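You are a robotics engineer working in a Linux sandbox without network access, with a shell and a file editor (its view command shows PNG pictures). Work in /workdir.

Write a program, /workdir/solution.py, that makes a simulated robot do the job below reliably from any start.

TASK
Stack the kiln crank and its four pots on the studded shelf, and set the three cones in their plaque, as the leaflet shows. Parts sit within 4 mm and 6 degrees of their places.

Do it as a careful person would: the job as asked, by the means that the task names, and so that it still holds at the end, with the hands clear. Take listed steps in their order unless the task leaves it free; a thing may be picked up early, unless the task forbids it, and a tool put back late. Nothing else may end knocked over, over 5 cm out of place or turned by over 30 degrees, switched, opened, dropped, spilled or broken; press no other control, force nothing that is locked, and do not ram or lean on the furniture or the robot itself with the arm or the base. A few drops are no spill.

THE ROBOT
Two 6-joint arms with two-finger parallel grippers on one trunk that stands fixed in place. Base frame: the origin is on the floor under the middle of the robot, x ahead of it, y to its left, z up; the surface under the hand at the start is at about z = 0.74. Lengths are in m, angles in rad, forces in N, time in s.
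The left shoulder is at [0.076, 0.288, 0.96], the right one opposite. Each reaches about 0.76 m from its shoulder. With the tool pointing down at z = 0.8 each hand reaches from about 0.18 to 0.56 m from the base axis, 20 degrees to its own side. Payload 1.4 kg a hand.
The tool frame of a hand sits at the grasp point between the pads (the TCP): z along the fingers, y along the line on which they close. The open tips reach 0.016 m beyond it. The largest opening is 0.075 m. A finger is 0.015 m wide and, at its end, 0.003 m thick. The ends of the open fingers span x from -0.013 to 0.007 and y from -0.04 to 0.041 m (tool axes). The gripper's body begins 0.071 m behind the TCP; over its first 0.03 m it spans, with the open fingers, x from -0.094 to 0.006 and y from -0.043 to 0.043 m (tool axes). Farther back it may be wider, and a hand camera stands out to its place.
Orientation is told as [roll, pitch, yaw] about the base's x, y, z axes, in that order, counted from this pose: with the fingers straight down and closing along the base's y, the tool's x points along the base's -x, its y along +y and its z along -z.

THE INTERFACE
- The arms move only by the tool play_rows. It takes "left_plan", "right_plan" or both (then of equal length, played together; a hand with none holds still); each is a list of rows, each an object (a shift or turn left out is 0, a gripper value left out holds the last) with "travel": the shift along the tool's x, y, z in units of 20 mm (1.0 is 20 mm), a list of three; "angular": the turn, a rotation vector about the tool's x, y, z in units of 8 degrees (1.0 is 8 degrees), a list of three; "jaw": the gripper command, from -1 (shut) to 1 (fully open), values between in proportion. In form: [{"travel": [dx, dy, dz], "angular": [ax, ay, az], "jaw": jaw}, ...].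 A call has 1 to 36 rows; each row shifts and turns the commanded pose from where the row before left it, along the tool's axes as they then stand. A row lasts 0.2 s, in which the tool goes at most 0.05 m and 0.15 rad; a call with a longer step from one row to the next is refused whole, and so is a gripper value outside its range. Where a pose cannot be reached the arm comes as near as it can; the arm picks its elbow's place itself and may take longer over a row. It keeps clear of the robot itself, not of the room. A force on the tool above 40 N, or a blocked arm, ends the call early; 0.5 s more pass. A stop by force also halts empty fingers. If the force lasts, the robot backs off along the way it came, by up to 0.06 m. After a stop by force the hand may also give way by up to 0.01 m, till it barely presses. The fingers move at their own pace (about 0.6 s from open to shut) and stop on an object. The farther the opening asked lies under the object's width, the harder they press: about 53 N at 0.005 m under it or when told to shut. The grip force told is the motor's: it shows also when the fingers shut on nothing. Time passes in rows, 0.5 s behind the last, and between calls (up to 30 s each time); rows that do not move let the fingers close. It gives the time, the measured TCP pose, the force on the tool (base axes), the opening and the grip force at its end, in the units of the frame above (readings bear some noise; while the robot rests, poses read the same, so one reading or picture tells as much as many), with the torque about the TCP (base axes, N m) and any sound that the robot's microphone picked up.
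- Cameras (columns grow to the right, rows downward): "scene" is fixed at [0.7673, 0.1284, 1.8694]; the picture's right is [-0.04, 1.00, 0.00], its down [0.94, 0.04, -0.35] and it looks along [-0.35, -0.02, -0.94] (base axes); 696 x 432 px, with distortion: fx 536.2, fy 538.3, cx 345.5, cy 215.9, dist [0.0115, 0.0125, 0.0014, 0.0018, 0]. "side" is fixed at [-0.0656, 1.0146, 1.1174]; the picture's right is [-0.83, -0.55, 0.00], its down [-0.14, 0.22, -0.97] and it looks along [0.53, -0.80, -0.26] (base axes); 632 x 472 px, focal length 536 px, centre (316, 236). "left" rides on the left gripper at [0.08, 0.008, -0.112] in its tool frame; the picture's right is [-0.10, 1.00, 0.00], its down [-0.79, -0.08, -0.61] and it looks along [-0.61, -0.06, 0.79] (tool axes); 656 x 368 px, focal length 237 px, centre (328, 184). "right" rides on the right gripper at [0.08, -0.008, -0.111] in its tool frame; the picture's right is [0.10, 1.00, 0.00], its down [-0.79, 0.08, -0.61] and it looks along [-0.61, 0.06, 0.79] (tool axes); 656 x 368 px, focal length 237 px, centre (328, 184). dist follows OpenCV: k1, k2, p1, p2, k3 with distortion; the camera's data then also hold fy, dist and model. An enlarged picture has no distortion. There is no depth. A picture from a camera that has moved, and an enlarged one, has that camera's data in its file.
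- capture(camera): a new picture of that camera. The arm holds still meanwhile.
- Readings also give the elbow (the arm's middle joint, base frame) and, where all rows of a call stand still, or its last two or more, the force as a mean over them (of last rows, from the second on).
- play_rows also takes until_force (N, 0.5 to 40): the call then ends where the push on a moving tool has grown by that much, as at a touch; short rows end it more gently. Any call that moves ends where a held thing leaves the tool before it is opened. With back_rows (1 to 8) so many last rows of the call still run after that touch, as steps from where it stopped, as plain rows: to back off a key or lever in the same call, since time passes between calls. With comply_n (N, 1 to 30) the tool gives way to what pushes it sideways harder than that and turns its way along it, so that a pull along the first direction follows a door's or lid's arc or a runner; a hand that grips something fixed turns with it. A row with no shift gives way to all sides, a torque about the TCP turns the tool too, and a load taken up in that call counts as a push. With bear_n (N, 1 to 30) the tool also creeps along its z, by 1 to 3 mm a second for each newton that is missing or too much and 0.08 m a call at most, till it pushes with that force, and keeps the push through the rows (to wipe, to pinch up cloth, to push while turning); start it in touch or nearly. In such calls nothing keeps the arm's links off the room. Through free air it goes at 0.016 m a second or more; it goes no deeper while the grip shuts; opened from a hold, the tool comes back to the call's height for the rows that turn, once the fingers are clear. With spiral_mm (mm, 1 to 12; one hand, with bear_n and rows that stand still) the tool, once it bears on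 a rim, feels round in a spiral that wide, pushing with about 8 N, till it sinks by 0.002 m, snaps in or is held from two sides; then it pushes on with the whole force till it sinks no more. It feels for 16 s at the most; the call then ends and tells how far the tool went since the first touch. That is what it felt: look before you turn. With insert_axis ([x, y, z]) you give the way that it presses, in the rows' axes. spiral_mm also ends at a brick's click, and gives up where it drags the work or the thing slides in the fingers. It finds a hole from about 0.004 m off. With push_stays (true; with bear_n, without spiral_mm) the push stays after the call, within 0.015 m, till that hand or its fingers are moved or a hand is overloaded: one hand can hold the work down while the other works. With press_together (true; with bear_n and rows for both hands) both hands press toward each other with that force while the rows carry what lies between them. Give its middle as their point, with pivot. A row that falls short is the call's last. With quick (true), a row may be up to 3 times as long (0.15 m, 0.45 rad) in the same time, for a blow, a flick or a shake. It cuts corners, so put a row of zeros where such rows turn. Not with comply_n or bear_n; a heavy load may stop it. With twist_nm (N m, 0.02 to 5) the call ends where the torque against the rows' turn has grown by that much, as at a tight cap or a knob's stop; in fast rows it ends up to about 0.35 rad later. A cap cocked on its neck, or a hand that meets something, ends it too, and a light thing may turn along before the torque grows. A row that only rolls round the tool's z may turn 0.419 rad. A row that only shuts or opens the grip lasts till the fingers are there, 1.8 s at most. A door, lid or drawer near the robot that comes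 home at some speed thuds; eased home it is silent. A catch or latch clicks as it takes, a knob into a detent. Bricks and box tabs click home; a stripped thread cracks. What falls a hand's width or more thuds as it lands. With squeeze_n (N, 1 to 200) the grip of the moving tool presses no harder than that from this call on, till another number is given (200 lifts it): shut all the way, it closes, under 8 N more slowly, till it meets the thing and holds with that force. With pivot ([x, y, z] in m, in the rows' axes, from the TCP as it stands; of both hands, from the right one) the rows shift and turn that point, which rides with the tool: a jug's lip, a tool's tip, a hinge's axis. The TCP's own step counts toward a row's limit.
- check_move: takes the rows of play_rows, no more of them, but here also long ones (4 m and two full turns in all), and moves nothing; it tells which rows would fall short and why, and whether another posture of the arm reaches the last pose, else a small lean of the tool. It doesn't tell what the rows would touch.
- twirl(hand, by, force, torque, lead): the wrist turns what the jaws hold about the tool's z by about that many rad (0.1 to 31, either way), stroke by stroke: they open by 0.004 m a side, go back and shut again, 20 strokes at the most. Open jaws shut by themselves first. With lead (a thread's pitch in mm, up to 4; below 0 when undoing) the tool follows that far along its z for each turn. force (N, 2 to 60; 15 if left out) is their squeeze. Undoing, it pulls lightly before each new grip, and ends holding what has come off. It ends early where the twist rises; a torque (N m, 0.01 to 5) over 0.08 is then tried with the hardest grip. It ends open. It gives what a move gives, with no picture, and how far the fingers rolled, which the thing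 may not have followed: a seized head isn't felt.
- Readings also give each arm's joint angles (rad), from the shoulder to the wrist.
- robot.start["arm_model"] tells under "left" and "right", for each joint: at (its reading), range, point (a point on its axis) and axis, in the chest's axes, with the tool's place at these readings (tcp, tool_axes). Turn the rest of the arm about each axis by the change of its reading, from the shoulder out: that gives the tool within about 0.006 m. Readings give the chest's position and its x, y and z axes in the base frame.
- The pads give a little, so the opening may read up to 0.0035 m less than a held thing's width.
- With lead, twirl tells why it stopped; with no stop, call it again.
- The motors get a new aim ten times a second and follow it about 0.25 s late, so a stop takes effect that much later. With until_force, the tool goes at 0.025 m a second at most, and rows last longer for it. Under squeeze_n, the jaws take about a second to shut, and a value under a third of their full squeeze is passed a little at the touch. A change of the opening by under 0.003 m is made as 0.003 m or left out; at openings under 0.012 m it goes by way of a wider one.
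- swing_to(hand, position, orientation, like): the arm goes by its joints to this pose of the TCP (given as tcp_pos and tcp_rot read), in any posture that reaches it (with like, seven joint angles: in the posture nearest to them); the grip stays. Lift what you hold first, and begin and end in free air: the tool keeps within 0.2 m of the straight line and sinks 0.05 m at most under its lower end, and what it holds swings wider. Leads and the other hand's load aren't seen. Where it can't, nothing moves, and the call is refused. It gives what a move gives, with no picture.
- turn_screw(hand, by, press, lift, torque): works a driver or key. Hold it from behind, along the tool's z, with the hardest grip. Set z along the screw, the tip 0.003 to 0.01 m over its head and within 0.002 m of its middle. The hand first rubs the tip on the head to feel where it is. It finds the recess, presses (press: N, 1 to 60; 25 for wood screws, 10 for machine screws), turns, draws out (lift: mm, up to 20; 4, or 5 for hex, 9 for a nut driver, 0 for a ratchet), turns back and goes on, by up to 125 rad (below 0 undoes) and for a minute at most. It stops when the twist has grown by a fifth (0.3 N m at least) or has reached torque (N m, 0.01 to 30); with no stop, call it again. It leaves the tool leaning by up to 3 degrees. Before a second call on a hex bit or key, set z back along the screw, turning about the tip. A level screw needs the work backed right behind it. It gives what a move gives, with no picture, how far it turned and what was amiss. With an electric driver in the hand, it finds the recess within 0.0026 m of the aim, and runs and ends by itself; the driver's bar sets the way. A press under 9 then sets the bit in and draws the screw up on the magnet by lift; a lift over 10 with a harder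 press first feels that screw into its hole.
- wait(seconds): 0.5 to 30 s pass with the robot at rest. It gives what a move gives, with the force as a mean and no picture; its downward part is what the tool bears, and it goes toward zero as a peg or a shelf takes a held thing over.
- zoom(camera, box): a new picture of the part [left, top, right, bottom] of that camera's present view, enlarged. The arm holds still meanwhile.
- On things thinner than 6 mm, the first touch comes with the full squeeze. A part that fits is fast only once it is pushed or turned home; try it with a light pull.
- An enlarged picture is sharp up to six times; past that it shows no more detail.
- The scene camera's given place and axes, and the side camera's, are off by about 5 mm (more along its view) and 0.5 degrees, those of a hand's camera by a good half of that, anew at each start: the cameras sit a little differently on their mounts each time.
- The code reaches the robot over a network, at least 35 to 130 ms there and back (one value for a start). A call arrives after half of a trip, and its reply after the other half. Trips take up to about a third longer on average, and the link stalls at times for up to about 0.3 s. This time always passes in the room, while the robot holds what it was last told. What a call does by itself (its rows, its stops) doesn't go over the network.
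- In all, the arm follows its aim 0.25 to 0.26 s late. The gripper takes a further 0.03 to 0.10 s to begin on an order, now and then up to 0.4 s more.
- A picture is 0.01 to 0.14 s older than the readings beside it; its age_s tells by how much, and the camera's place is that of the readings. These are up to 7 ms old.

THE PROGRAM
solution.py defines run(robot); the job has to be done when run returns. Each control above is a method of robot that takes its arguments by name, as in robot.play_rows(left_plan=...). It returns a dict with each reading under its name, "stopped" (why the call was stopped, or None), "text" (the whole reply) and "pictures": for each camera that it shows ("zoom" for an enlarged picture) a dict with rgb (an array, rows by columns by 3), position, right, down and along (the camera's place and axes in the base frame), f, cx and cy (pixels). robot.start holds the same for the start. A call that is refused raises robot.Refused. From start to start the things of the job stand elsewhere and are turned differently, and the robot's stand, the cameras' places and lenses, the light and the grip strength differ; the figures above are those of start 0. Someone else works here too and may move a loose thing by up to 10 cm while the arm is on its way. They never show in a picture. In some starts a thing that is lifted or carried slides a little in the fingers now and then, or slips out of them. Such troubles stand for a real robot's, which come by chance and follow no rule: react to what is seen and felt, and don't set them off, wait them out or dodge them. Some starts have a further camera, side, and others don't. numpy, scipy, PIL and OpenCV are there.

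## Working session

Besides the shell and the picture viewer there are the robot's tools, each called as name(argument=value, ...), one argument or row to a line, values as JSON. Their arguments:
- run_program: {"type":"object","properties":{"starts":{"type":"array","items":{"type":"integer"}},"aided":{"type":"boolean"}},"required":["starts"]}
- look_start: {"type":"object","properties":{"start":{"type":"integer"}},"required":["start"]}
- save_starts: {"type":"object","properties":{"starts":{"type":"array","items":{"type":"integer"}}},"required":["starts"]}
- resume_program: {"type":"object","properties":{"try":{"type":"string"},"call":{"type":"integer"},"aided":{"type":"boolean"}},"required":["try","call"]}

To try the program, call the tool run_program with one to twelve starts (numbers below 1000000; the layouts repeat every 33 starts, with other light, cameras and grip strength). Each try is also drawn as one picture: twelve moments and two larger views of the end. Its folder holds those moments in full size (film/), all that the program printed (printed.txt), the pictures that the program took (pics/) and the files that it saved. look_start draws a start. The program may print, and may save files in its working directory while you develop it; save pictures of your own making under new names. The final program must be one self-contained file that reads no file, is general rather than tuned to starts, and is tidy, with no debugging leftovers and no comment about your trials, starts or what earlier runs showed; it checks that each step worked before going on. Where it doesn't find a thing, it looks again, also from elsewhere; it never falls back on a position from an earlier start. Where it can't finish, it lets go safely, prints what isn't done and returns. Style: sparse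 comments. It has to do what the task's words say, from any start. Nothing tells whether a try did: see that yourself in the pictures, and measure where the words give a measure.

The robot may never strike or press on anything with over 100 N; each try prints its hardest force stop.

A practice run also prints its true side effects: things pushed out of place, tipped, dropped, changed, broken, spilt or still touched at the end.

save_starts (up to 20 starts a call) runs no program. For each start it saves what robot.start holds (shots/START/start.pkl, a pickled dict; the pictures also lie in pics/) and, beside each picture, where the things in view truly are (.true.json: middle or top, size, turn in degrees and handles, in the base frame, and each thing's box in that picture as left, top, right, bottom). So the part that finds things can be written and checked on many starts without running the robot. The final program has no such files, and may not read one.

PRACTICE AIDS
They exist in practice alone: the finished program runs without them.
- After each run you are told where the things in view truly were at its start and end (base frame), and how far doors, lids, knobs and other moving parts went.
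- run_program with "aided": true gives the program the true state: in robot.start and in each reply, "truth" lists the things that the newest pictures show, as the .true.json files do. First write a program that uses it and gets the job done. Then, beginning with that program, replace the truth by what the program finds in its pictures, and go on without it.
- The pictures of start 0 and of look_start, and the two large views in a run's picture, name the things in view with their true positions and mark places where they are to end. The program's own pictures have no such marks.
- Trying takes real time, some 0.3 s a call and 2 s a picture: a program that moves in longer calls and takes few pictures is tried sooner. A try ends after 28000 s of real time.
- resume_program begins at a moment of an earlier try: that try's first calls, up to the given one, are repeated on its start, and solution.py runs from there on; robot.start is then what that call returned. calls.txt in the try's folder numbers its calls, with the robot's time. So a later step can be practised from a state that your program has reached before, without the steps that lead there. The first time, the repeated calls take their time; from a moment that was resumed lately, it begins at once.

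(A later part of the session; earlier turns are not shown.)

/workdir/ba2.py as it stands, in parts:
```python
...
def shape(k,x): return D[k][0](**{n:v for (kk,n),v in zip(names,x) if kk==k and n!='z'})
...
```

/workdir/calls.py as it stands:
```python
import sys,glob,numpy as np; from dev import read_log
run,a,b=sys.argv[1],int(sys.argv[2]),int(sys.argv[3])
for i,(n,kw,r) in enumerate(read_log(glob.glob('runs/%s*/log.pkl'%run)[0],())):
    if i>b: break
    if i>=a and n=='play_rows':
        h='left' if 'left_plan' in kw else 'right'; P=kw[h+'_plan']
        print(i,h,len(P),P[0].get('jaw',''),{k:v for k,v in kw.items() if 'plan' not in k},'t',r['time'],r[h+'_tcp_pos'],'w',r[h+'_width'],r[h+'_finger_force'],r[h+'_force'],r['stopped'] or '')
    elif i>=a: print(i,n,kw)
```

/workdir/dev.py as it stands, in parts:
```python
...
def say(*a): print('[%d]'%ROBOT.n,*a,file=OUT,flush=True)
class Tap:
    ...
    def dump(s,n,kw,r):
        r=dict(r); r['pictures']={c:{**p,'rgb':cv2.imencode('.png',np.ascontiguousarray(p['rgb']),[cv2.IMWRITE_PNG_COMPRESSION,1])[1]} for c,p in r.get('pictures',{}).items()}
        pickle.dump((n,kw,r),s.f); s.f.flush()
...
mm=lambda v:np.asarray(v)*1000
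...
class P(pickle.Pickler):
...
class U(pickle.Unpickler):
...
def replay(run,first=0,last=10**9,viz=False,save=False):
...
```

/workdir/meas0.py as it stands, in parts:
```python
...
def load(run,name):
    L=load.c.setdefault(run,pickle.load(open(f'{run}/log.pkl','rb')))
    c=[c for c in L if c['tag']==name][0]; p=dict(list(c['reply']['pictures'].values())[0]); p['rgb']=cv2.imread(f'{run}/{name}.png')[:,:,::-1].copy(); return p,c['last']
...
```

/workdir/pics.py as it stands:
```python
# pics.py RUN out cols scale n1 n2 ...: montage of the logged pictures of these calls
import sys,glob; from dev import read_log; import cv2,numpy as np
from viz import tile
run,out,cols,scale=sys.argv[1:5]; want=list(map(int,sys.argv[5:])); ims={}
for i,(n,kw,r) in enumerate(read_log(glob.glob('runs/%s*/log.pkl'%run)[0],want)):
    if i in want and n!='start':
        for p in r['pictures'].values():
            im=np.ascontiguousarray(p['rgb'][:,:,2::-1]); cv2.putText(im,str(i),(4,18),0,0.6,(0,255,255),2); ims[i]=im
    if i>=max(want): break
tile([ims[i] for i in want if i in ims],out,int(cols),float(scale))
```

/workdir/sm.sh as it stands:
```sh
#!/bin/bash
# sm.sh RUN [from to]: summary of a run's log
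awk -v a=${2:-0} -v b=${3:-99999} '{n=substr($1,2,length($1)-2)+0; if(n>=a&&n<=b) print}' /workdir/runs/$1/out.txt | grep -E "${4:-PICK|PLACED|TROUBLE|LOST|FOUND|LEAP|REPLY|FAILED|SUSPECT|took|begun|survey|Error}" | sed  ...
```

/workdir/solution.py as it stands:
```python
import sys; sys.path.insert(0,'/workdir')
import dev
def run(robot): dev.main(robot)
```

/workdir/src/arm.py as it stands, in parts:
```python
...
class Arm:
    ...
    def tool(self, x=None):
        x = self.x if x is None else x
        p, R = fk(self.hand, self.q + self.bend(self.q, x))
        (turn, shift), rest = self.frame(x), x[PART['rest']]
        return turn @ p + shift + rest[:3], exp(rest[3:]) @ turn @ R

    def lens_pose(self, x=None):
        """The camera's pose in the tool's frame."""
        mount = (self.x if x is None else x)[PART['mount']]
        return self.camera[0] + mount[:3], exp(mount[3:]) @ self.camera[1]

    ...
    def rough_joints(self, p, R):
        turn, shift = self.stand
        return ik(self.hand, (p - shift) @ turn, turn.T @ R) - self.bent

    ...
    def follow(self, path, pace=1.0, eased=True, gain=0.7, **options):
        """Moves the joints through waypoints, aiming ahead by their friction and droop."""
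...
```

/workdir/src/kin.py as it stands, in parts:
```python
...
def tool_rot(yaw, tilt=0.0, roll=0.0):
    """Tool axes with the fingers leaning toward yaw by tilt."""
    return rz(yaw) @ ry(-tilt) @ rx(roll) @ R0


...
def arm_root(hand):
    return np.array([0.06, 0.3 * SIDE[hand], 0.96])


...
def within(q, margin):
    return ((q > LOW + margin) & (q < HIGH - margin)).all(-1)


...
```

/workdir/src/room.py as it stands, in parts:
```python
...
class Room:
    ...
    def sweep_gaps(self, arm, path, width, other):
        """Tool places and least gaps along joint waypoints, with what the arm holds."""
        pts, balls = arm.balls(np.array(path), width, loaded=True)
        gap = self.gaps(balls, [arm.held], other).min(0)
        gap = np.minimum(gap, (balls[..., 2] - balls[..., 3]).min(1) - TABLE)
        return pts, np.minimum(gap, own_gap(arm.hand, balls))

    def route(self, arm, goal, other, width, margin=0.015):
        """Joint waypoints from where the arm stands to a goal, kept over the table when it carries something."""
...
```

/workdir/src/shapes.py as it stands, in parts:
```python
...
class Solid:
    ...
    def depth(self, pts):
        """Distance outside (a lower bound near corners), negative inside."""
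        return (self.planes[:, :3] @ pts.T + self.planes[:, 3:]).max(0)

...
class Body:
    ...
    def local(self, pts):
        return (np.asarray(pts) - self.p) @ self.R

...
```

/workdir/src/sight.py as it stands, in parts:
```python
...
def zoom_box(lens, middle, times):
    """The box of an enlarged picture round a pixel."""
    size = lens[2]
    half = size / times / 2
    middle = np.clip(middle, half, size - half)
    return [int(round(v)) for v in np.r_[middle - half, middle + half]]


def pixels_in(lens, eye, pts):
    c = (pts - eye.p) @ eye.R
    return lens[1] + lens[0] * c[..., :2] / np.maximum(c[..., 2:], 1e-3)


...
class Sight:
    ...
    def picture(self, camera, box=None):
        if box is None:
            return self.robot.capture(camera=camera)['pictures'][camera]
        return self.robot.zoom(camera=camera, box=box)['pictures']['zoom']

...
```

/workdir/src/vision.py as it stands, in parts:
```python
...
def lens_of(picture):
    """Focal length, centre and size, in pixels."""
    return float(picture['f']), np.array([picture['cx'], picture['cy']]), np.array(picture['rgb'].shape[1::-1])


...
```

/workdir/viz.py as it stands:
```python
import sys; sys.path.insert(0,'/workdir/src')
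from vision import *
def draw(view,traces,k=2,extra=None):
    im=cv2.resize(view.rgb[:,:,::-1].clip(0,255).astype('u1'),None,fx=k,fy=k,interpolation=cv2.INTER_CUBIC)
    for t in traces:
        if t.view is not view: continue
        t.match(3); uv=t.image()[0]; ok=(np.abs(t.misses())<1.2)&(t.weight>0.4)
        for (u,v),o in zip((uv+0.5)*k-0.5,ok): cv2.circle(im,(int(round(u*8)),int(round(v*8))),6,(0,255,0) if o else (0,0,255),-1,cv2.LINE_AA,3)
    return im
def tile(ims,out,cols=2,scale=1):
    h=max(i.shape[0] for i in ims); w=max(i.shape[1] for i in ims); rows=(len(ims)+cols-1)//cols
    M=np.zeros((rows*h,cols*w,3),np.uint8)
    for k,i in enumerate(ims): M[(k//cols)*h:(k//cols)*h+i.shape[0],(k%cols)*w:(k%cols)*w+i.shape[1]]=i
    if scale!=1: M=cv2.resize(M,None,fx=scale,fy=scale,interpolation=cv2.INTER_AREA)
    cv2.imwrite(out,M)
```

View /workdir/tmp/a.png

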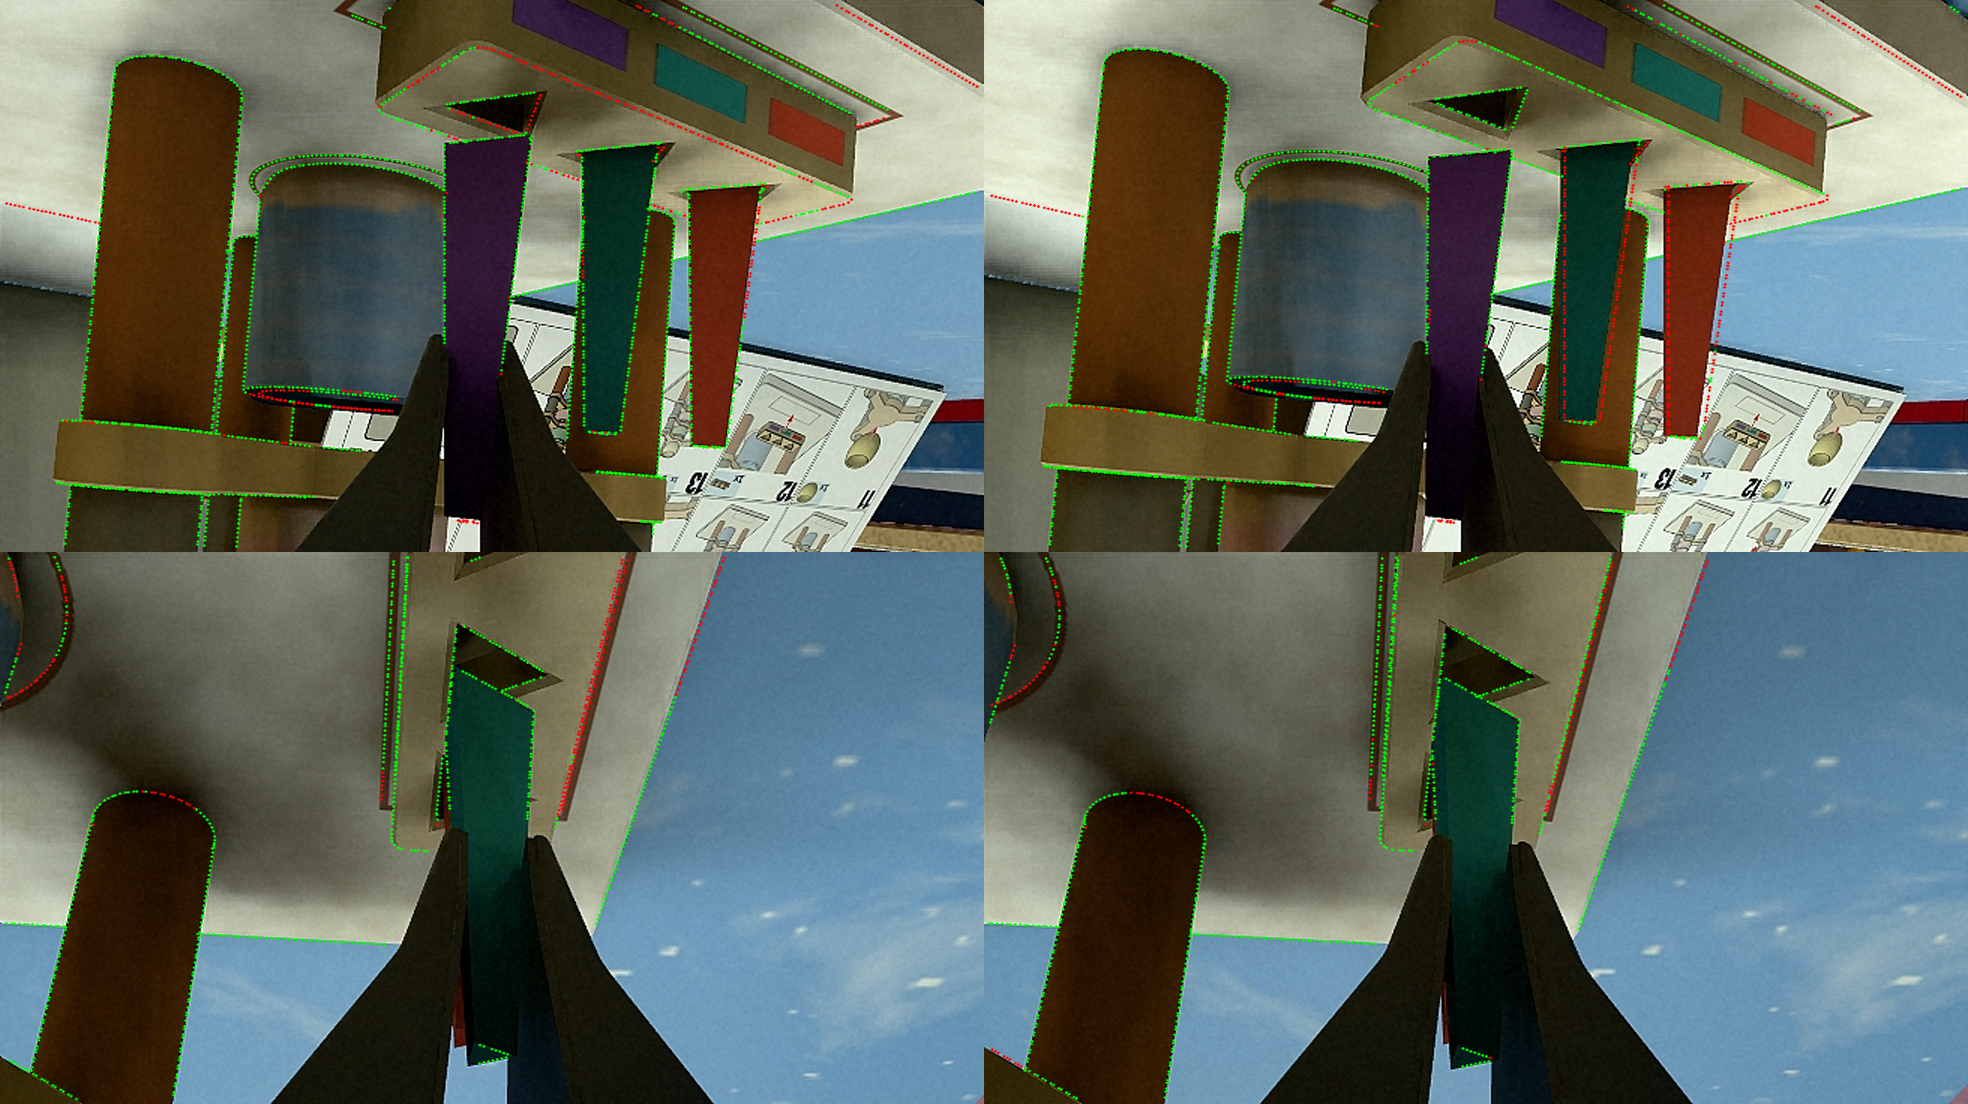

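```bash
cd /workdir && cat numfit.py; cat over.py; cat ed.py; ls tmp/*.pkl; for s in 3; do ./sm.sh 015_start$s 480 2000; done
```

```text
import dev
from dev import *
from viz import *
from scipy.spatial import cKDTree
def numfit(views,make,x0,names,reaches=(8,6,4,3,2),prior=None,blockers=(),gap=3):
    """make(x)->list of bodies; numeric edge fit"""
    x=np.array(x0,float); prior=np.full(len(x),0.003) if prior is None else np.array(prior)
    for reach in reaches:
        B=make(x); P=[make(x+d) for d in np.diag(prior*0.02)]; H=np.diag(1/prior**2); g=-(x-x0)/prior**2*0.2; T=[]
        for v in views:
            for i,b in enumerate(B):
                t=Trace(v,b,B+list(blockers),gap)
                if not len(t.pts): continue
                T.append(t); t.match(reach); r=t.misses(); sl,_=t.slopes(b.p); w=t.weight/(1+(r/(0.4*reach))**2)**2; W=b.at(t.pts); J=[]
                for Bp,d in zip(P,prior*0.02):
                    c=Bp[i]; rows=c.shape.contours(c.local(v.eye.p)); pts=c.at(rows[:,:3]); pts[:,2]=np.maximum(pts[:,2],TABLE+PAINT); k=cKDTree(pts).query(W)[1]; tan=rows[k,3:6]@c.R.T
                    dp=pts[k]-W; dp-=tan*((dp*tan).sum(1)/(tan**2).sum(1))[:,None]; dp[np.linalg.norm(dp,axis=1)>0.0003]=0; J.append((dp*sl[:,:3]).sum(1)/d)
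                J=np.array(J).T; H+=J.T@(w[:,None]*J); g+=J.T@(w*r)
        x=x+np.linalg.solve(H,g)
    print({n:(round(a*1000,2),round(s*1000,2)) for n,a,s in zip(names,x.tolist(),np.sqrt(np.diag(np.linalg.inv(H))).tolist())})
    B=make(x); return x,[draw(v,[Trace(v,b,B,gap) for b in B],1) for v in views]
def looks(run,a,b):
    import io,contextlib
    dev.KEEP={}
    with contextlib.redirect_stdout(io.StringIO()): dev.replay(run,a,b)
    K=dev.KEEP; dev.KEEP=None
    for n in K:
        for v,e in K[n][0]: v.eye=e
    return {n:([v for v,e in k[0]],)+k[1:] for n,k in K.items()}
def kept(run):
    K=pickle.load(open('/workdir/tmp/keep_%s.pkl'%run,'rb'))
    def get(n):
        V,B,tool,held,w=K[n]; e=Eye(*V[0][3:])
        return [View({'rgb':r,'f':f,'cx':c[0],'cy':c[1]},e) for r,f,c,_,_ in V],[Body(k,SHAPES[k],p,R) for k,p,R in B],Body('gripper',make_gripper(w),*tool),held
    return get
from numfit import *
get=kept(sys.argv[1]); ims=[]
for n in map(int,sys.argv[2:]):
    V,B,g,h=get(n); im=draw(V[-1],[Trace(V[-1],b,B+[g],7) for b in B],1.5)[:,170:820].copy(); cv2.putText(im,str(n),(4,18),0,0.6,(0,255,255),2); ims.append(im)
tile(ims,'tmp/a.png',3)
def sub(f,a,b,n=1):
    p=f if f.endswith('.py') else f'src/{f}.py'; s=open(p).read(); assert s.count(a)>=1,(f,a); open(p,'w').write(s.replace(a,b) if n==0 else s.replace(a,b,n))
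def between(f,a,b,new):
    p=f if f.endswith('.py') else f'src/{f}.py'; s=open(p).read(); i=s.index(a); j=s.index(b,i+1) if b else len(s); open(p,'w').write(s[:i]+new+s[j:])
tmp/det0.pkl
tmp/det1.pkl
tmp/det10.pkl
tmp/det11.pkl
tmp/det12.pkl
tmp/det13.pkl
tmp/det14.pkl
tmp/det15.pkl
tmp/det16.pkl
tmp/det17.pkl
tmp/det18.pkl
tmp/det19.pkl
tmp/det2.pkl
tmp/det20.pkl
tmp/det21.pkl
tmp/det22.pkl
tmp/det23.pkl
tmp/det24.pkl
tmp/det25.pkl
tmp/det26.pkl
tmp/det27.pkl
tmp/det28.pkl
tmp/det29.pkl
tmp/det3.pkl
tmp/det30.pkl
tmp/det31.pkl
tmp/det32.pkl
tmp/det4.pkl
tmp/det5.pkl
tmp/det6.pkl
tmp/det7.pkl
tmp/det8.pkl
tmp/det9.pkl
tmp/dim.pkl
tmp/dim2.pkl
tmp/eyes.pkl
tmp/fail.pkl
tmp/finger.pkl
tmp/k1.pkl
tmp/keep_012_start0.pkl
tmp/map0.pkl
tmp/mosaic_012_start0.pkl
tmp/mosaic_012_start1.pkl
tmp/mosaic_012_start2.pkl
tmp/poses0.pkl
[481] PLACED green [0.5 -0.7 0. ] vs shelf [-0.1 1. 150. ] yaw 0.0 t=1227
[481] PICK short left [518.3 -210.8 740. ] -> [611.6 105.6 890. ] tilt 54 pt [0. 0. 26.] cost 1.5+0.1
[509] PLACED short [-0.6 0.2 0. ] vs shelf [-0.5 71.7 150. ] yaw 0.0 t=1281
[509] PICK short right [627.7 -84.3 740. ] -> [508.2 174.5 890. ] tilt 54 pt [0. 0. 26.] cost 0.5+0.4
[545] PLACED short [0.8 1. 0. ] vs shelf [-64.7 -34.7 150. ] yaw -0.0 t=1373
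[545] PICK short right [601.1 -379.5 740. ] -> [500.1 50.1 890. ] tilt 41 pt [0. 0. 26.] cost 0.5+0.0
[574] PLACED short [-0. 1.9 0. ] vs shelf [59.2 -35. 150. ] yaw -0.0 t=1451
[574] PICK setter left [369.3 331.3 740. ] -> [540.6 111.1 930. ] tilt 41 pt [0. 44. 6.] cost 0.0+0.1
[607] PLACED setter [-1.7 0.1 0. ] vs shelf [0.3 0.2 190. ] yaw -0.8 t=1547
[607] PICK yellow right [491.6 -335. 740. ] -> [538.8 111.4 942. ] tilt 54 pt [0. 0. 23.5] cost 0.5+0.5
[636] PLACED yellow [2.2 1.8 0. ] vs shelf [-1.9 2.1 202. ] yaw 0.0 t=1636
[636] PICK yellow left [541. 113.2 942. ] -> [539.2 111.5 942. ] tilt 65 pt [0. 0. 23.5] cost 0.1+0.1
[660] look l [-0.5 -0.5 -0.1 0.5 0.1 -0.1] 0.73/1542 yellow [-0.2 0.2 -0.3 -3.3 -6.2 0.3] 0.72/338 SUSPECT [('short', '0.33/50')] 6s
[668] look l [0.5 1. 0.2 0.3 -0.5 0.4] 0.66/1041 yellow [0.7 0.2 0. 0. 0. 0. ] 0.57/369 SUSPECT [('short', '0.00/0')] 4s
[668] PLACED yellow [0.9 -0.4 0. ] vs shelf [0.2 1.4 202. ] yaw -0.0 t=1722
[669] look l [0.2 0.3 0.1 0.1 -0.1 0.2] 0.72/617 SUSPECT [('short', '0.00/0')] 3s
[681] look l [-0. 0.3 -0.2 -0.3 0.7 0. ] 0.79/1384 SUSPECT [('short', '0.34/7')] 3s
[683] look l [-0.4 -0.2 -0.1 0.8 1.4 -0.2] 0.86/901 SUSPECT [('short', '0.00/0')] 2s
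[685] PICK plaque left [309.3 143. 740. ] -> [436.9 117.1 756. ] tilt 30 pt [-28. 0. 9.] cost 1.0+8.4
[714] PLACED plaque [-0.3 -1.1 0. ] vs shelf [-0.1 -102.7 16. ] yaw -0.3 t=1858
[714] PICK red right [406.6 -103.6 745.1] -> [440.4 143.8 761.1] tilt 41 pt [0. -1.5 42. ] cost 0.5+0.1
[719] LEAP red [0.9 0.9 0. ] [0. 0. 5.4] 0.88->0.97/50
[749] PLACED red [-0.6 0.4 0. ] vs shelf [-29.1 -101.2 21.1] yaw -1.2 t=1963
[749] PICK teal left [404.4 -31.5 745.1] -> [437.9 115.8 761.1] tilt 35 pt [0. -1.5 42. ] cost 0.3+1.7
[785] PLACED teal [-0.4 0.1 0. ] vs shelf [-0. -101.9 21.1] yaw 0.2 t=2059
[785] PICK purple right [405.4 -67.3 745.1] -> [436. 87.8 761.1] tilt 50 pt [0. -1.5 42. ] cost 0.5+1.1
[846] TROUBLE the purple does not go home
[893] TROUBLE the purple does not go home
[939] TROUBLE the purple does not go home
[955] PLACED purple [13.7 -151.4 -21.1] vs shelf [176.2 -78.5 0. ] yaw -2.2 t=2667
[955] PICK purple left [449.8 -63.5 740. ] -> [438. 93.2 761.1] tilt 46 pt [0. -1.5 42. ] cost 2.8+1.7
[989] PLACED purple [-0.1 -0.2 0. ] vs shelf [23.2 -99.6 21.1] yaw -1.6 t=2789
[999] took 2807s
```

```bash
cd /workdir && for s in 2 6; do echo == $s; ./sm.sh 015_start$s 470 2000; done
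```

```text
== 2
[485] PLACED short [0.9 0.4 0. ] vs shelf [61.1 -33.8 150. ] yaw 0.0 t=1270
[485] PICK short right [691.4 -148.1 740. ] -> [559. 110.3 890. ] tilt 54 pt [0. 0. 26.] cost 0.0+0.5
[512] PLACED short [0.1 -0. 0. ] vs shelf [-63.5 -35.4 150. ] yaw 0.0 t=1342
[512] PICK setter left [414.1 273.4 740. ] -> [601.3 51.5 930. ] tilt 41 pt [0. 44. 6.] cost 0.4+0.4
[545] PLACED setter [1.1 -0.7 0. ] vs shelf [1.6 3.3 190. ] yaw -0.1 t=1473
[545] PICK yellow right [588.5 -331.5 740. ] -> [600.6 51.4 942. ] tilt 54 pt [0. 0. 23.5] cost 0.0+1.8
[574] PLACED yellow [-0.3 0. 0. ] vs shelf [0.5 1.2 202. ] yaw -0.0 t=1545
[574] PICK plaque right [394. 92.4 740. ] -> [496.9 43.4 756. ] tilt 54 pt [28. 0. 9.] cost 0.0+12.0
[616] LEAP plaque [0.1 -1.9 -21.4] [-7. -0.5 0. ] 0.75->0.91/166
[616] TROUBLE the plaque has slid in the fingers
[624] LEAP plaque [0.1 -2.8 -15.8] [-5. -0.5 0. ] 0.66->0.84/347
[624] TROUBLE the plaque has slid in the fingers
[629] LEAP plaque [0.4 -4. -15.4] [-5.2 -0.4 -0. ] 0.30->0.66/365
[629] TROUBLE the plaque has slid in the fingers
[631] TROUBLE there is no place for the plaque
[633] TROUBLE there is no place for the plaque
[635] TROUBLE there is no place for the plaque
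[636] TROUBLE there is no place for the plaque
[637] TROUBLE there is no place for the plaque
[638] TROUBLE there is no place for the plaque
[639] TROUBLE there is no place for the plaque
[640] TROUBLE there is no place for the plaque
[641] REPLY stopped in row 3 (right hand): the force on the tool changed by as much as was asked; the commanded pose now lies on the row's line, as far along as the tool 
[641] TROUBLE the right arm was stopped: stopped in row 3 (right hand): the force on the tool changed by as much as was asked; the commanded pose now lies on the row's li
[642] REPLY None ['heard:thud']
[644] took 1885s
== 6
[500] PLACED short [0.8 0.9 0. ] vs shelf [-60.3 -35.1 150. ] yaw 0.0 t=1211
[500] PICK setter left [615.1 492.1 740. ] -> [580.2 107.7 930. ] tilt 46 pt [0. 44. 6.] cost 0.1+0.0
[535] PLACED setter [-0.8 -0.2 0. ] vs shelf [1.5 0. 190. ] yaw -0.1 t=1289
[535] PICK yellow left [464.6 -220.5 740. ] -> [578.6 107.5 942. ] tilt 50 pt [0. 0. 23.5] cost 0.5+0.2
[566] PLACED yellow [2.3 -1.3 0. ] vs shelf [3. -1.4 202. ] yaw -0.0 t=1353
[566] PICK plaque left [385.1 49.8 740. ] -> [583.3 5. 756. ] tilt 50 pt [-14. 0. 9.] cost 0.6+8.6
[581] TROUBLE the left arm has no free way
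[583] TROUBLE the left arm has no free way
[585] TROUBLE the left arm has no free way
[601] PLACED plaque [-176.5 124.9 -16. ] vs shelf [-169.6 29.2 0. ] yaw -106.3 t=1495
[601] PICK plaque right [406.8 129.9 740. ] -> [407. 156. 740.] tilt 35 pt [0. 0. 9.] cost 2.2+0.1
[635] PLACED plaque [0.5 0.5 0. ] vs shelf [-167.5 57.3 0. ] yaw -106.4 t=1589
[635] PICK plaque left [407.5 156.5 740. ] -> [582.1 4.5 756. ] tilt 46 pt [0. 0. 9.] cost 4.2+5.6
[653] TROUBLE the left arm has no free way
[655] TROUBLE the left arm has no free way
[657] TROUBLE the left arm has no free way
[673] PLACED plaque [-175. 151.4 -16. ] vs shelf [-168.1 54.7 0. ] yaw -106.5 t=1758
[673] PICK plaque left [407.1 155.9 740. ] -> [582.3 6.5 756. ] tilt 46 pt [14. 0. 9.] cost 5.4+8.8
[686] TROUBLE the left arm has no free way
[688] TROUBLE the left arm has no free way
[690] TROUBLE the left arm has no free way
[705] PLACED plaque [-177. 150. -16.] vs shelf [-169.8 55.8 0. ] yaw -105.9 t=1887
[705] PICK plaque right [405.3 156.5 740. ] -> [407. 156. 740.] tilt 35 pt [0. 0. 9.] cost 2.9+0.1
[737] PLACED plaque [-1. -1.7 0. ] vs shelf [-169.1 55.3 0. ] yaw -105.6 t=1951
[737] PICK plaque right [406. 154.3 740. ] -> [407. 118.5 740. ] tilt 35 pt [0. 0. 9.] cost 2.9+0.1
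[764] PLACED plaque [-0.7 -1.1 0. ] vs shelf [-170.3 17.4 0. ] yaw -105.9 t=1999
[764] PICK plaque right [406.3 117.4 740. ] -> [407. 118.5 740. ] tilt 28 pt [0. 0. 9.] cost 2.9+0.1
[791] PLACED plaque [-0.7 -1.6 0. ] vs shelf [-170.5 16.6 0. ] yaw -106.2 t=2052
[791] PICK plaque right [406.3 116.9 740. ] -> [407. 156. 740.] tilt 35 pt [0. 0. 9.] cost 2.9+0.1
[821] PLACED plaque [-0.6 -0.7 0. ] vs shelf [-168.8 55.3 0. ] yaw -106.2 t=2106
[821] PICK plaque left [406.4 155.3 740. ] -> [581.1 4.1 756. ] tilt 50 pt [14. 0. 9.] cost 5.5+6.1
[831] LEAP plaque [-0. 0. 0.] [0. 0. 180.] 0.66->0.72/137
[832] TROUBLE the plaque has shifted
[834] PICK plaque right [406.1 153.9 740. ] -> [407. 243.5 740. ] tilt 50 pt [0. 0. 9.] cost 2.9+0.1
[840] LEAP plaque [0.4 1.4 0. ] [-0. -0. -179.9] 0.61->0.77/138
[841] TROUBLE the plaque has shifted
[843] took 2173s
```

```bash
cd /workdir && for s in 1 2 3 4 5 6; do echo == $s; grep -E "PICK (blue|pink|green|yellow)|release at|PLACED|PICK" runs/015_start$s/out.txt | awk '/PICK/{on=($3~/blue|pink|green|yellow/)} on{printf "%s ",$0; if(/PLACED/)print ""}' | sed -E 's/PICK ([a-z]+) ([a-z]+) \[[^]]*\] -> /\1 \2 /; s/pt.*release at/rel/; s/force \[[^]]*\]//; s/ +/ /g; s/\[[0-9]+\] PLACED [a-z]+//; s/yaw.*//' | cut -c1-150; done; ./sm.sh 015_start3 620 637 . | cut -c1-140
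```

```text
== 1
[28] blue right [510.2 87.5 756. ] tilt 35 rel [511.6 88.6 757.5]  [2.3 2.2 0. ] vs shelf [-2.3 2.6 16. ] 
[61] blue left [509.9 87.5 756. ] tilt 20 rel [510.1 86.6 756.9]  [ 1.5 -1.3 0. ] vs shelf [ 1.5 1.5 16. ] 
[210] pink right [510.1 87.7 838. ] tilt 41 rel [509.9 88.5 837.7]  [0.9 1.2 0. ] vs shelf [-2.2 1.3 98. ] 
[368] green right [510.5 87.1 890. ] tilt 41 rel [510.7 86.5 889.5]  [0.7 1.8 0. ] vs shelf [ -1.6 1.4 150. ] 
[514] yellow left [510.5 87.6 942. ] tilt 35 rel [511. 86.7 942. ]  [0.5 0.4 0. ] vs shelf [ -1.1 1.5 202. ] 
[630] yellow right [510.1 86.5 942. ] tilt 65 rel [511. 87. 942.3]  [2.2 0.8 0. ] vs shelf [ -3.1 3. 202. ] 
== 2
[28] blue right [600.3 52.1 756. ] tilt 54 rel [601.1 53. 755.4]  [1.2 0.9 0. ] vs shelf [-0.7 1. 16. ] 
[190] pink right [600.2 52.3 838. ] tilt 54 rel [600. 51.9 838.2]  [-0.6 -0.4 0. ] vs shelf [-0.7 -0.3 98. ] 
[364] green right [600.8 51.9 890. ] tilt 54 rel [601.1 52.6 891.7]  [ 0.5 -0.2 0. ] vs shelf [ 1.3 1.4 150. ] 
[545] yellow right [600.6 51.4 942. ] tilt 54 rel [599.9 50.8 941.3]  [-0.3 0. 0. ] vs shelf [ 0.5 1.2 202. ] 
== 3
[29] blue right [539.5 109.5 756. ] tilt 46 rel [540.3 110.6 756.9]  [2.8 2.5 0. ] vs shelf [-2.5 2.9 16. ] 
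[55] blue left [539.3 109.7 756. ] tilt 20 rel [539.3 109.2 756.7]  [ 0.8 -0.6 0. ] vs shelf [ 0.9 0.7 16. ] 
[210] pink left [538.9 110.1 838. ] tilt 41 rel [539.8 109.1 837.9]  [ 2.9 -1.6 0. ] vs shelf [ 1.4 2.6 98. ] 
[242] pink left [538.7 109.9 838. ] tilt 28 rel [538.4 109.3 838.4]  [ 0.3 -0.5 0. ] vs shelf [ 0.6 -0.3 98. ] 
[385] green right [539.5 110.3 890. ] tilt 50 rel [542. 111.8 891.1]  [3. 2. 0.] vs shelf [ -2.9 2.6 150. ] 
[450] green left [539.9 110.4 890. ] tilt 35 rel [540.3 109.4 890.2]  [ 0.5 -0.7 0. ] vs shelf [ -0.1 1. 150. ] 
[607] yellow right [538.8 111.4 942. ] tilt 54 rel [539.8 112.3 941.9]  [2.2 1.8 0. ] vs shelf [ -1.9 2.1 202. ] 
[636] yellow left [539.2 111.5 942. ] tilt 65 rel [539.2 111. 942.1]  [ 0.9 -0.4 0. ] vs shelf [ 0.2 1.4 202. ] 
== 4
[28] blue left [545.2 196.4 756. ] tilt 59 rel [546.7 196.3 755.5]  [1.8 0.3 0. ] vs shelf [-0.5 1.8 16. ] 
== 5
[26] blue left [449.6 215.8 756. ] tilt 28 rel [450.2 216.2 757.1]  [2.2 0.6 0. ] vs shelf [-0.3 1.9 16. ] 
== 6
[28] blue right [578.3 107.8 756. ] tilt 54 rel [578.5 108. 756.6]  [0.1 1.2 0. ] vs shelf [-0. 0.8 16. ] 
[189] pink right [578.4 107.8 838. ] tilt 54 rel [580.7 108.4 837.8]  [2.4 0.9 0. ] vs shelf [ 3.1 1.3 98. ] 
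[232] pink left [578.8 107.5 838. ] tilt 35 rel [579.6 107.3 838.5]  [ 1.8 -1.3 0. ] vs shelf [ 2.4 -2.5 98. ] 
[375] green right [579.4 108. 890. ] tilt 54 rel [580.6 108.9 890.2]  [1.4 0.9 0. ] vs shelf [ 2.3 0.3 150. ] 
[535] yellow left [578.6 107.5 942. ] tilt 50 rel [580. 106.8 942.1]  [ 2.3 -1.3 0. ] vs shelf [ 3. -1.4 202. ] 
[620] grip 53.4 27.4
[621] shift miss [0.8 0.1 2.4] [-2.7 -10.5 -0. ] F [0.5 -0.4 -1.6]
[623] look r [0. 0. 0.1 0.2 -0. 0. ] 0.79/334 yellow [-0.2 0. 0.8 1.7 5.4 -0.1] 0.82/281 3s
[626] look r [0.5 0.4 -0.1 -0.2 -0.2 0.1] 0.79/1283 yellow [-0.1 -0.1 0.7 -6.9 10.6 -0.2] 0.92/233 5s
[627] shift miss [0.6 1.4 3.7] [3.4 -8.6 -1.8] F [4.2 4.2 1.1]
[629] look r [-0.9 0.5 -0.7 -0.7 0.7 0.7] 0.79/1335 yellow [-0.3 -0.3 0.7 -6.1 10. -0.1] 0.80/274 11s
[630] shift miss [0.1 -0.2 -1.1] [-3.1 3. -3.9] F [3.5 3.2 1.1]
[630] settle [0.1 -0.3 -1.2] in 1
[631] shift miss [0.4 -0.9 -1.1] [-3.3 3.8 -5.1] F [4.5 3.1 0.1]
[632] shift miss [-0.6 -0.9 -1.8] [-6.1 4.7 -2. ] F [0.8 1. 0.5]
[632] release at [539.8 112.3 941.9] force [0.8 1. 0.5]
[634] shift miss [-2.4 0. -0.7] [-8.2 5.9 0.3] F [-1.3 -0.6 -1.6]
[636] look r [0. -0. -0.2 0.6 -0.5 -0.3] 0.69/1370 yellow [1.2 0.9 0. 0. 0. 0. ] 0.55/470 6s
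[636] PLACED yellow [2.2 1.8 0. ] vs shelf [-1.9 2.1 202. ] yaw 0.0 t=1636
[636] PICK yellow left [541. 113.2 942. ] -> [539.2 111.5 942. ] tilt 65 pt [0. 0. 23.5] cost 0.1+0.1
```

```bash
cd /workdir && ./sm.sh 015_start2 574 630 . | cut -c1-150;  python pics.py 015_start2 tmp/a.png 3 0.8 593 594 600 601 615 616 623 624 629 && echo ok
```

```text
[574] look r [0.4 0.4 -0.1 0.7 -0.7 0.1] 0.69/1209 yellow [0.5 0.6 0. 0. 0. 0. ] 0.54/469 6s
[574] PLACED yellow [-0.3 0. 0. ] vs shelf [0.5 1.2 202. ] yaw -0.0 t=1545
[574] PICK plaque right [394. 92.4 740. ] -> [496.9 43.4 756. ] tilt 54 pt [28. 0. 9.] cost 0.0+12.0
[578] look r [0.1 -0.3 0.6 -0.6 2.1 0.1] 0.76/1980 plaque [-0.1 0.5 0. 0. 0. 3.4] 0.67/491 8s
[579] shift miss [0. -1.3 -0.3] [0.3 -4.6 -3.8] F [-0.1 0.1 0.7]
[579] settle [0. -1.3 -0.3] in 0
[580] shift miss [-0.3 1. 0. ] [2.2 3.8 4.5] F [0.6 -0.4 0.2]
[582] look r [0.1 0.2 0.6 -0.7 0.6 0.4] 0.71/1718 plaque [0.9 1. 0. 0. 0. 2.6] 0.62/412 18s
[583] shift miss [-0. -1.8 -0.9] [-4.5 -0. -4.8] F [-1. -0.9 2.5]
[584] shift miss [0.6 0.5 0.7] [2.7 -1. 2. ] F [1.2 0.5 -0.4]
[584] settle [0.6 0.5 0.7] in 2
[585] grip 29.8 27.9
[586] shift miss [3. 2.8 4.6] [18.7 -15.3 1. ] F [0.9 0.4 -3.3]
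[588] look r [-0.2 -0.1 -0.1 -0.8 1.1 -0.1] 0.78/1862 plaque [-0.2 -0.1 0.6 -0.4 1.8 0.9] 0.77/378 7s
[591] look r [-0.2 -0.6 -0.2 -1.7 -1.7 -2.7] 0.73/2168 plaque [-0. -0.6 0.5 -21. 1.9 -0.4] 0.84/351 10s
[592] shift miss [0.7 -0.7 1.7] [4.4 3.9 -0.7] F [-1.3 -0.5 0.2]
[594] look r [-0.4 0.2 0. -0.3 1.4 0.8] 0.74/1893 plaque [0. -0.3 1. -8.4 -1.5 -0.2] 0.71/378 10s
[595] shift miss [0.1 0.2 -2.9] [-3.8 1.6 -3.1] F [-1.4 -0.8 0.2]
[596] shift miss [-1. -0.2 -2.7] [-6.5 4.2 -1.7] F [-4.4 -1.5 -0.5]
[597] shift miss [-1.3 -0.4 -2.5] [-4.1 4.8 -1.1] F [-1.8 -0.1 1.2]
[598] shift miss [-1.1 -1.1 -2.2] [-9.8 8.2 -3.4] F [1.3 0.3 0.5]
[599] shift miss [-0.8 -0.9 -2.2] [-7.4 2. -0.2] F [-1.6 -1.5 1.6]
[600] shift miss [-0.8 -1. -2.2] [-8.1 3.6 -2. ] F [-1.6 -0.3 0.9]
[600] settle [-0.8 -1.1 -2.5] in 6
[601] shift miss [-1.3 -2.5 -5.1] [-12.1 1.9 -3.4] F [3.9 -0.2 0.6]
[602] shift miss [-1.2 -3. -6.6] [-18.7 8.3 -9. ] F [3. 0. 2.4]
[603] shift miss [0.8 -0.2 3.3] [0. -6.4 -1.8] F [0.5 1.7 -1.1]
[605] look r [0.1 -0.1 0.2 0.6 0.3 0.2] 0.73/1818 plaque [-0. -0.2 1. -9.6 0.7 0.1] 0.70/375 15s
[606] shift miss [-0.7 -0.7 -2.6] [-6.2 0.9 -2.3] F [3.5 1.1 0.5]
[607] shift miss [-0.7 -1.3 -2.3] [-12.7 5.2 -0.9] F [1.1 -0.3 1.9]
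[608] shift miss [-1.5 -0.6 -3.1] [-4.4 2.7 2.6] F [4.3 0.6 -0.2]
[609] shift miss [-1. -1. -1.5] [-8.2 3.7 1.6] F [-2.6 -1.3 1.5]
[610] shift miss [-1.3 -2. -2.5] [-3.8 4.1 -5.8] F [1.8 1.2 0.3]
[611] shift miss [-0.9 -1.5 -1.8] [-5.4 9. -5.9] F [1.1 0.7 1.2]
[611] settle [-0.9 -1.5 -2. ] in 6
[612] shift miss [-0.3 -1.1 -3.5] [-7.7 11.6 -0.6] F [-2.7 -0.3 2.3]
[613] shift miss [-0.2 -2.7 -6.2] [-16.2 8. -9.1] F [-2.6 -1.1 -0.4]
[614] shift miss [1.1 1.2 3.4] [10. -2.8 2.1] F [0.6 0.9 -0.5]
[616] LEAP plaque [0.1 -1.9 -21.4] [-7. -0.5 0. ] 0.75->0.91/166
[616] look r [0.3 -0.4 0.1 0.8 0.5 -0.3] 0.68/1743 plaque [-0. -0. -0. -2.3 0.7 -0.1] 0.91/166 16s
[616] TROUBLE the plaque has slid in the fingers
[618] shift miss [5.2 4.9 11.5] [30.5 -23.3 8.6] F [-0.7 0.1 -1.3]
[621] look r [-0.4 0.2 -0.6 1.4 -0.6 0.6] 0.76/2142 plaque [-0. 0. 0.8 0.5 0.1 0. ] 0.57/385 12s
[622] shift miss [0.5 1. 3.7] [7. -9.8 1.2] F [-0.3 0.4 -0.7]
[624] LEAP plaque [0.1 -2.8 -15.8] [-5. -0.5 0. ] 0.66->0.84/347
[624] look r [0.2 -0.1 0.1 0.5 -1. -1. ] 0.74/2044 plaque [0. 0.1 -0.3 2. -1.1 0.4] 0.84/347 5s
[624] TROUBLE the plaque has slid in the fingers
[626] shift miss [0.9 1.2 1.6] [5.3 -9.2 -0.7] F [-4.5 -0.9 -1.1]
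[629] LEAP plaque [0.4 -4. -15.4] [-5.2 -0.4 -0. ] 0.30->0.66/365
[629] look r [-0.1 0.1 -0.5 0.9 -1.4 0.4] 0.80/2102 plaque [-0. -0.1 0.3 -0.4 0.2 0.1] 0.66/365 10s
[629] TROUBLE the plaque has slid in the fingers
ok
```

View /workdir/tmp/a.png

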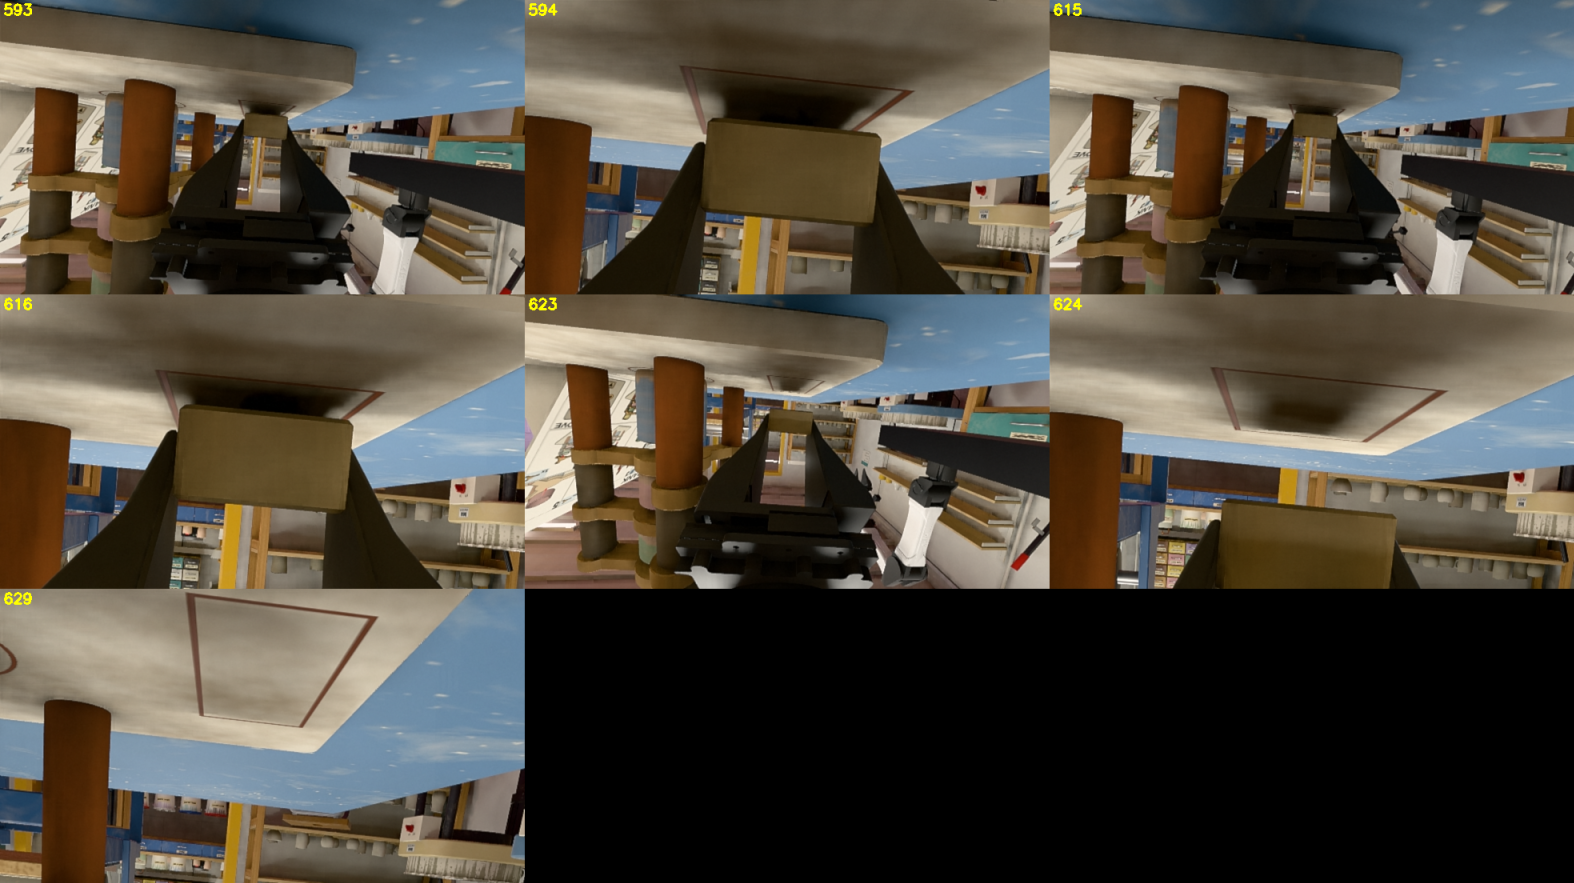

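```bash
cd /workdir && cat > tmp/t.py <<'E'
import dev,io,contextlib
from dev import *
with contextlib.redirect_stdout(io.StringIO()): job=dev.replay('015_start2',588,602)
arm=job.busy; room=job.room
p,R=arm.tool(); print(mm(p),R.round(2), mm(arm.held.p), arm.q.round(2), LOW,HIGH)
np.set_printoptions(precision=2); print(arm.q)
np.set_printoptions(precision=1)
_,balls=arm.balls(arm.q[None],arm.width); b=balls[0]
print('table',mm((b[:,2]-b[:,3]).min()-TABLE),(b[:,2]-b[:,3]).argmin(),HAND_BALLS,2*len(PADS),2*len(PADS)+len(PALM))
for body in room.bodies:
    if body is arm.held: continue
    d=np.min([s.depth(body.local(b[:,:3])) for s in body.shape.solids],0)-b[:,3]
    if d.min()<0.03: k=d.argmin(); print(body.kind,mm(body.p),mm(d.min()),k,mm((b[k,:3]-p)@R))
for s in room.fixed:
    d=s.depth(b[:,:3])-b[:,3]; print(mm(d.min()),d.argmin(),end='; ')
E
python tmp/t.py 2>&1 | tail -20 || true; cp tmp/t.py t.py; python t.py | tail -20; ls runs/015_start2/film; python calls.py 015_start2 600 603
```

```text
[502.9   8.1 776.4] [[ 0.1 -1.  -0.1]
 [-0.6 -0.1  0.8]
 [-0.8 -0.  -0.6]] [499.2  45.5 761.3] [0.4 1.  1.3 0.4 0.9 1.1] [-2.5 -1.5  0.  -1.5 -1.5 -2.1] [2.5 2.1 3.1 1.5 1.5 2.1]
[0.41 1.03 1.28 0.38 0.92 1.07]
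table 15.550681546344869 102 103 80 98
shelf [600.2  51.3 740. ] 5.873967314807786 40 [ 5.4 16.1 14.8]
setter [599.4  52.5 826. ] 5.006121340913229 37 [-44.5 -29.7 -61. ]
setter [602.8  50.9 930. ] 5.461276393761601 105 [ -84.1  -67.3 -166.3]
setter [601.6  51.  878. ] 4.2089373503880685 83 [-64.2 -29.3 -80. ]
pink [600.3  52.3 838. ] 13.803705994319039 38 [-63.6 -29.7 -61. ]
green [602.6  52.3 890. ] 10.014866189451862 105 [ -84.1  -67.3 -166.3]
tall [569.4 -12.8 756. ] 6.111618110515053 36 [-25.4 -29.7 -60.9]
short [570.4 -13.1 890. ] 7.298449650774328 105 [ -84.1  -67.3 -166.3]
short [570.  -13.6 838. ] 3.002609176031866 83 [-64.2 -29.3 -80. ]
216.36396820827713 117; 306.1351915647058 111; 121.03084183461347 105; 169.62634906087715 102; 581.3692381846821 2; 48.02447712841378 118; 142.5340754317943 115; [502.9   8.1 776.4] [[ 0.1 -1.  -0.1]
 [-0.6 -0.1  0.8]
 [-0.8 -0.  -0.6]] [499.2  45.5 761.3] [0.4 1.  1.3 0.4 0.9 1.1] [-2.5 -1.5  0.  -1.5 -1.5 -2.1] [2.5 2.1 3.1 1.5 1.5 2.1]
[0.41 1.03 1.28 0.38 0.92 1.07]
table 15.550681546344869 102 103 80 98
shelf [600.2  51.3 740. ] 5.873967314807786 40 [ 5.4 16.1 14.8]
setter [599.4  52.5 826. ] 5.006121340913229 37 [-44.5 -29.7 -61. ]
setter [602.8  50.9 930. ] 5.461276393761601 105 [ -84.1  -67.3 -166.3]
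setter [601.6  51.  878. ] 4.2089373503880685 83 [-64.2 -29.3 -80. ]
pink [600.3  52.3 838. ] 13.803705994319039 38 [-63.6 -29.7 -61. ]
green [602.6  52.3 890. ] 10.014866189451862 105 [ -84.1  -67.3 -166.3]
tall [569.4 -12.8 756. ] 6.111618110515053 36 [-25.4 -29.7 -60.9]
short [570.4 -13.1 890. ] 7.298449650774328 105 [ -84.1  -67.3 -166.3]
short [570.  -13.6 838. ] 3.002609176031866 83 [-64.2 -29.3 -80. ]
216.36396820827713 117; 306.1351915647058 111; 121.03084183461347 105; 169.62634906087715 102; 581.3692381846821 2; 48.02447712841378 118; 142.5340754317943 115; 00_0s.png
01_64s.png
02_100s.png
03_163s.png
04_233s.png
05_294s.png
06_420s.png
07_524s.png
08_722s.png
09_991s.png
10_1100s.png
11_1223s.png
600 right 2  {} t 1130.1 [0.5081, 0.011, 0.7796] w 0.0298 27.6 [-1.6, -0.3, 0.9] 
601 right 3  {} t 1131.5 [0.5087, 0.0127, 0.7796] w 0.0298 27.8 [3.9, -0.2, 0.6] 
602 right 3  {} t 1132.7 [0.5092, 0.0123, 0.7791] w 0.0298 27.6 [3.0, 0.0, 2.4] 
603 right 2  {} t 1133.8 [0.5073, 0.0094, 0.7808] w 0.0298 27.6 [0.5, 1.7, -1.1] 
```

```bash
cd /workdir && cat > state.py <<'E'
# state.py RUN CALL: replays to just after CALL and saves the job as tmp/state.pkl
import dev,io,contextlib,sys
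from dev import *
run,n=sys.argv[1],int(sys.argv[2])
with contextlib.redirect_stdout(io.StringIO()): job=dev.replay(run,n,n)
with open('tmp/state.pkl','wb') as f: dev.P(f).dump(job)
print(dev.ROBOT.n,job.busy.hand,mm(job.busy.tool()[0]))
E
python state.py 015_start2 602
cat > exp1.py <<'E'
import dev
from dev import *
def aims(job,arm,at,n=3):
    out=[]
    at0,axes=arm.lens_pose()
    for az in np.arange(-1.4,1.5,0.1):
        for r in (0.2,0.26,0.32,0.38,0.44,0.5):
            for z in (0.8,0.85,0.9,0.96):
                for tilt in (0.5,0.8,1.0):
                    p=arm_root(arm.hand)*[1,1,0]+[r*math.cos(az),r*math.sin(az),z]
                    R=tool_rot(math.atan2(*(at-p)[1::-1]),tilt); q=arm.rough_joints(p,R)
                    if within(q,0.05): out.append((q,p+R@at0,R))
    return out
def body(robot):
    job=dev.U(open('/workdir/tmp/state.pkl','rb')).load(); L,Rr=job.arms; s=job.sight
    at=Rr.tool()[0]+[0,-0.05,0.08]
    uv=pixels_in(lens_of(s.scene),s.eye,at); s.picture('scene',zoom_box(lens_of(s.scene),uv,3.5))
    C=aims(job,L,at); g=job.room.sweep_gaps(L,[c[0] for c in C],OPEN,Rr)[1]; C=[c for c,x in zip(C,g) if x>0.018]
    for want in (at+[-0.02,0.28,0.0],at+[-0.22,0.12,0.0],at+[-0.03,0.25,0.1]):
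        for q,e,R in sorted(C,key=lambda c:np.linalg.norm(c[1]-want))[:8]:
            path=job.room.route(L,q,Rr,L.width)
            if path:
                L.follow(path); uv=pixels_in(L.lens,L.eye(),at); say(mm(L.eye().p),uv); s.picture('left',zoom_box(L.lens,uv,1.6)); break
E
printf "import sys; sys.path.insert(0,'/workdir')\nimport dev,exp1\ndef run(robot): dev.main(robot,exp1.body)\n" > solution.py
```

```text
603 right [502.9   8.1 776.4]
```

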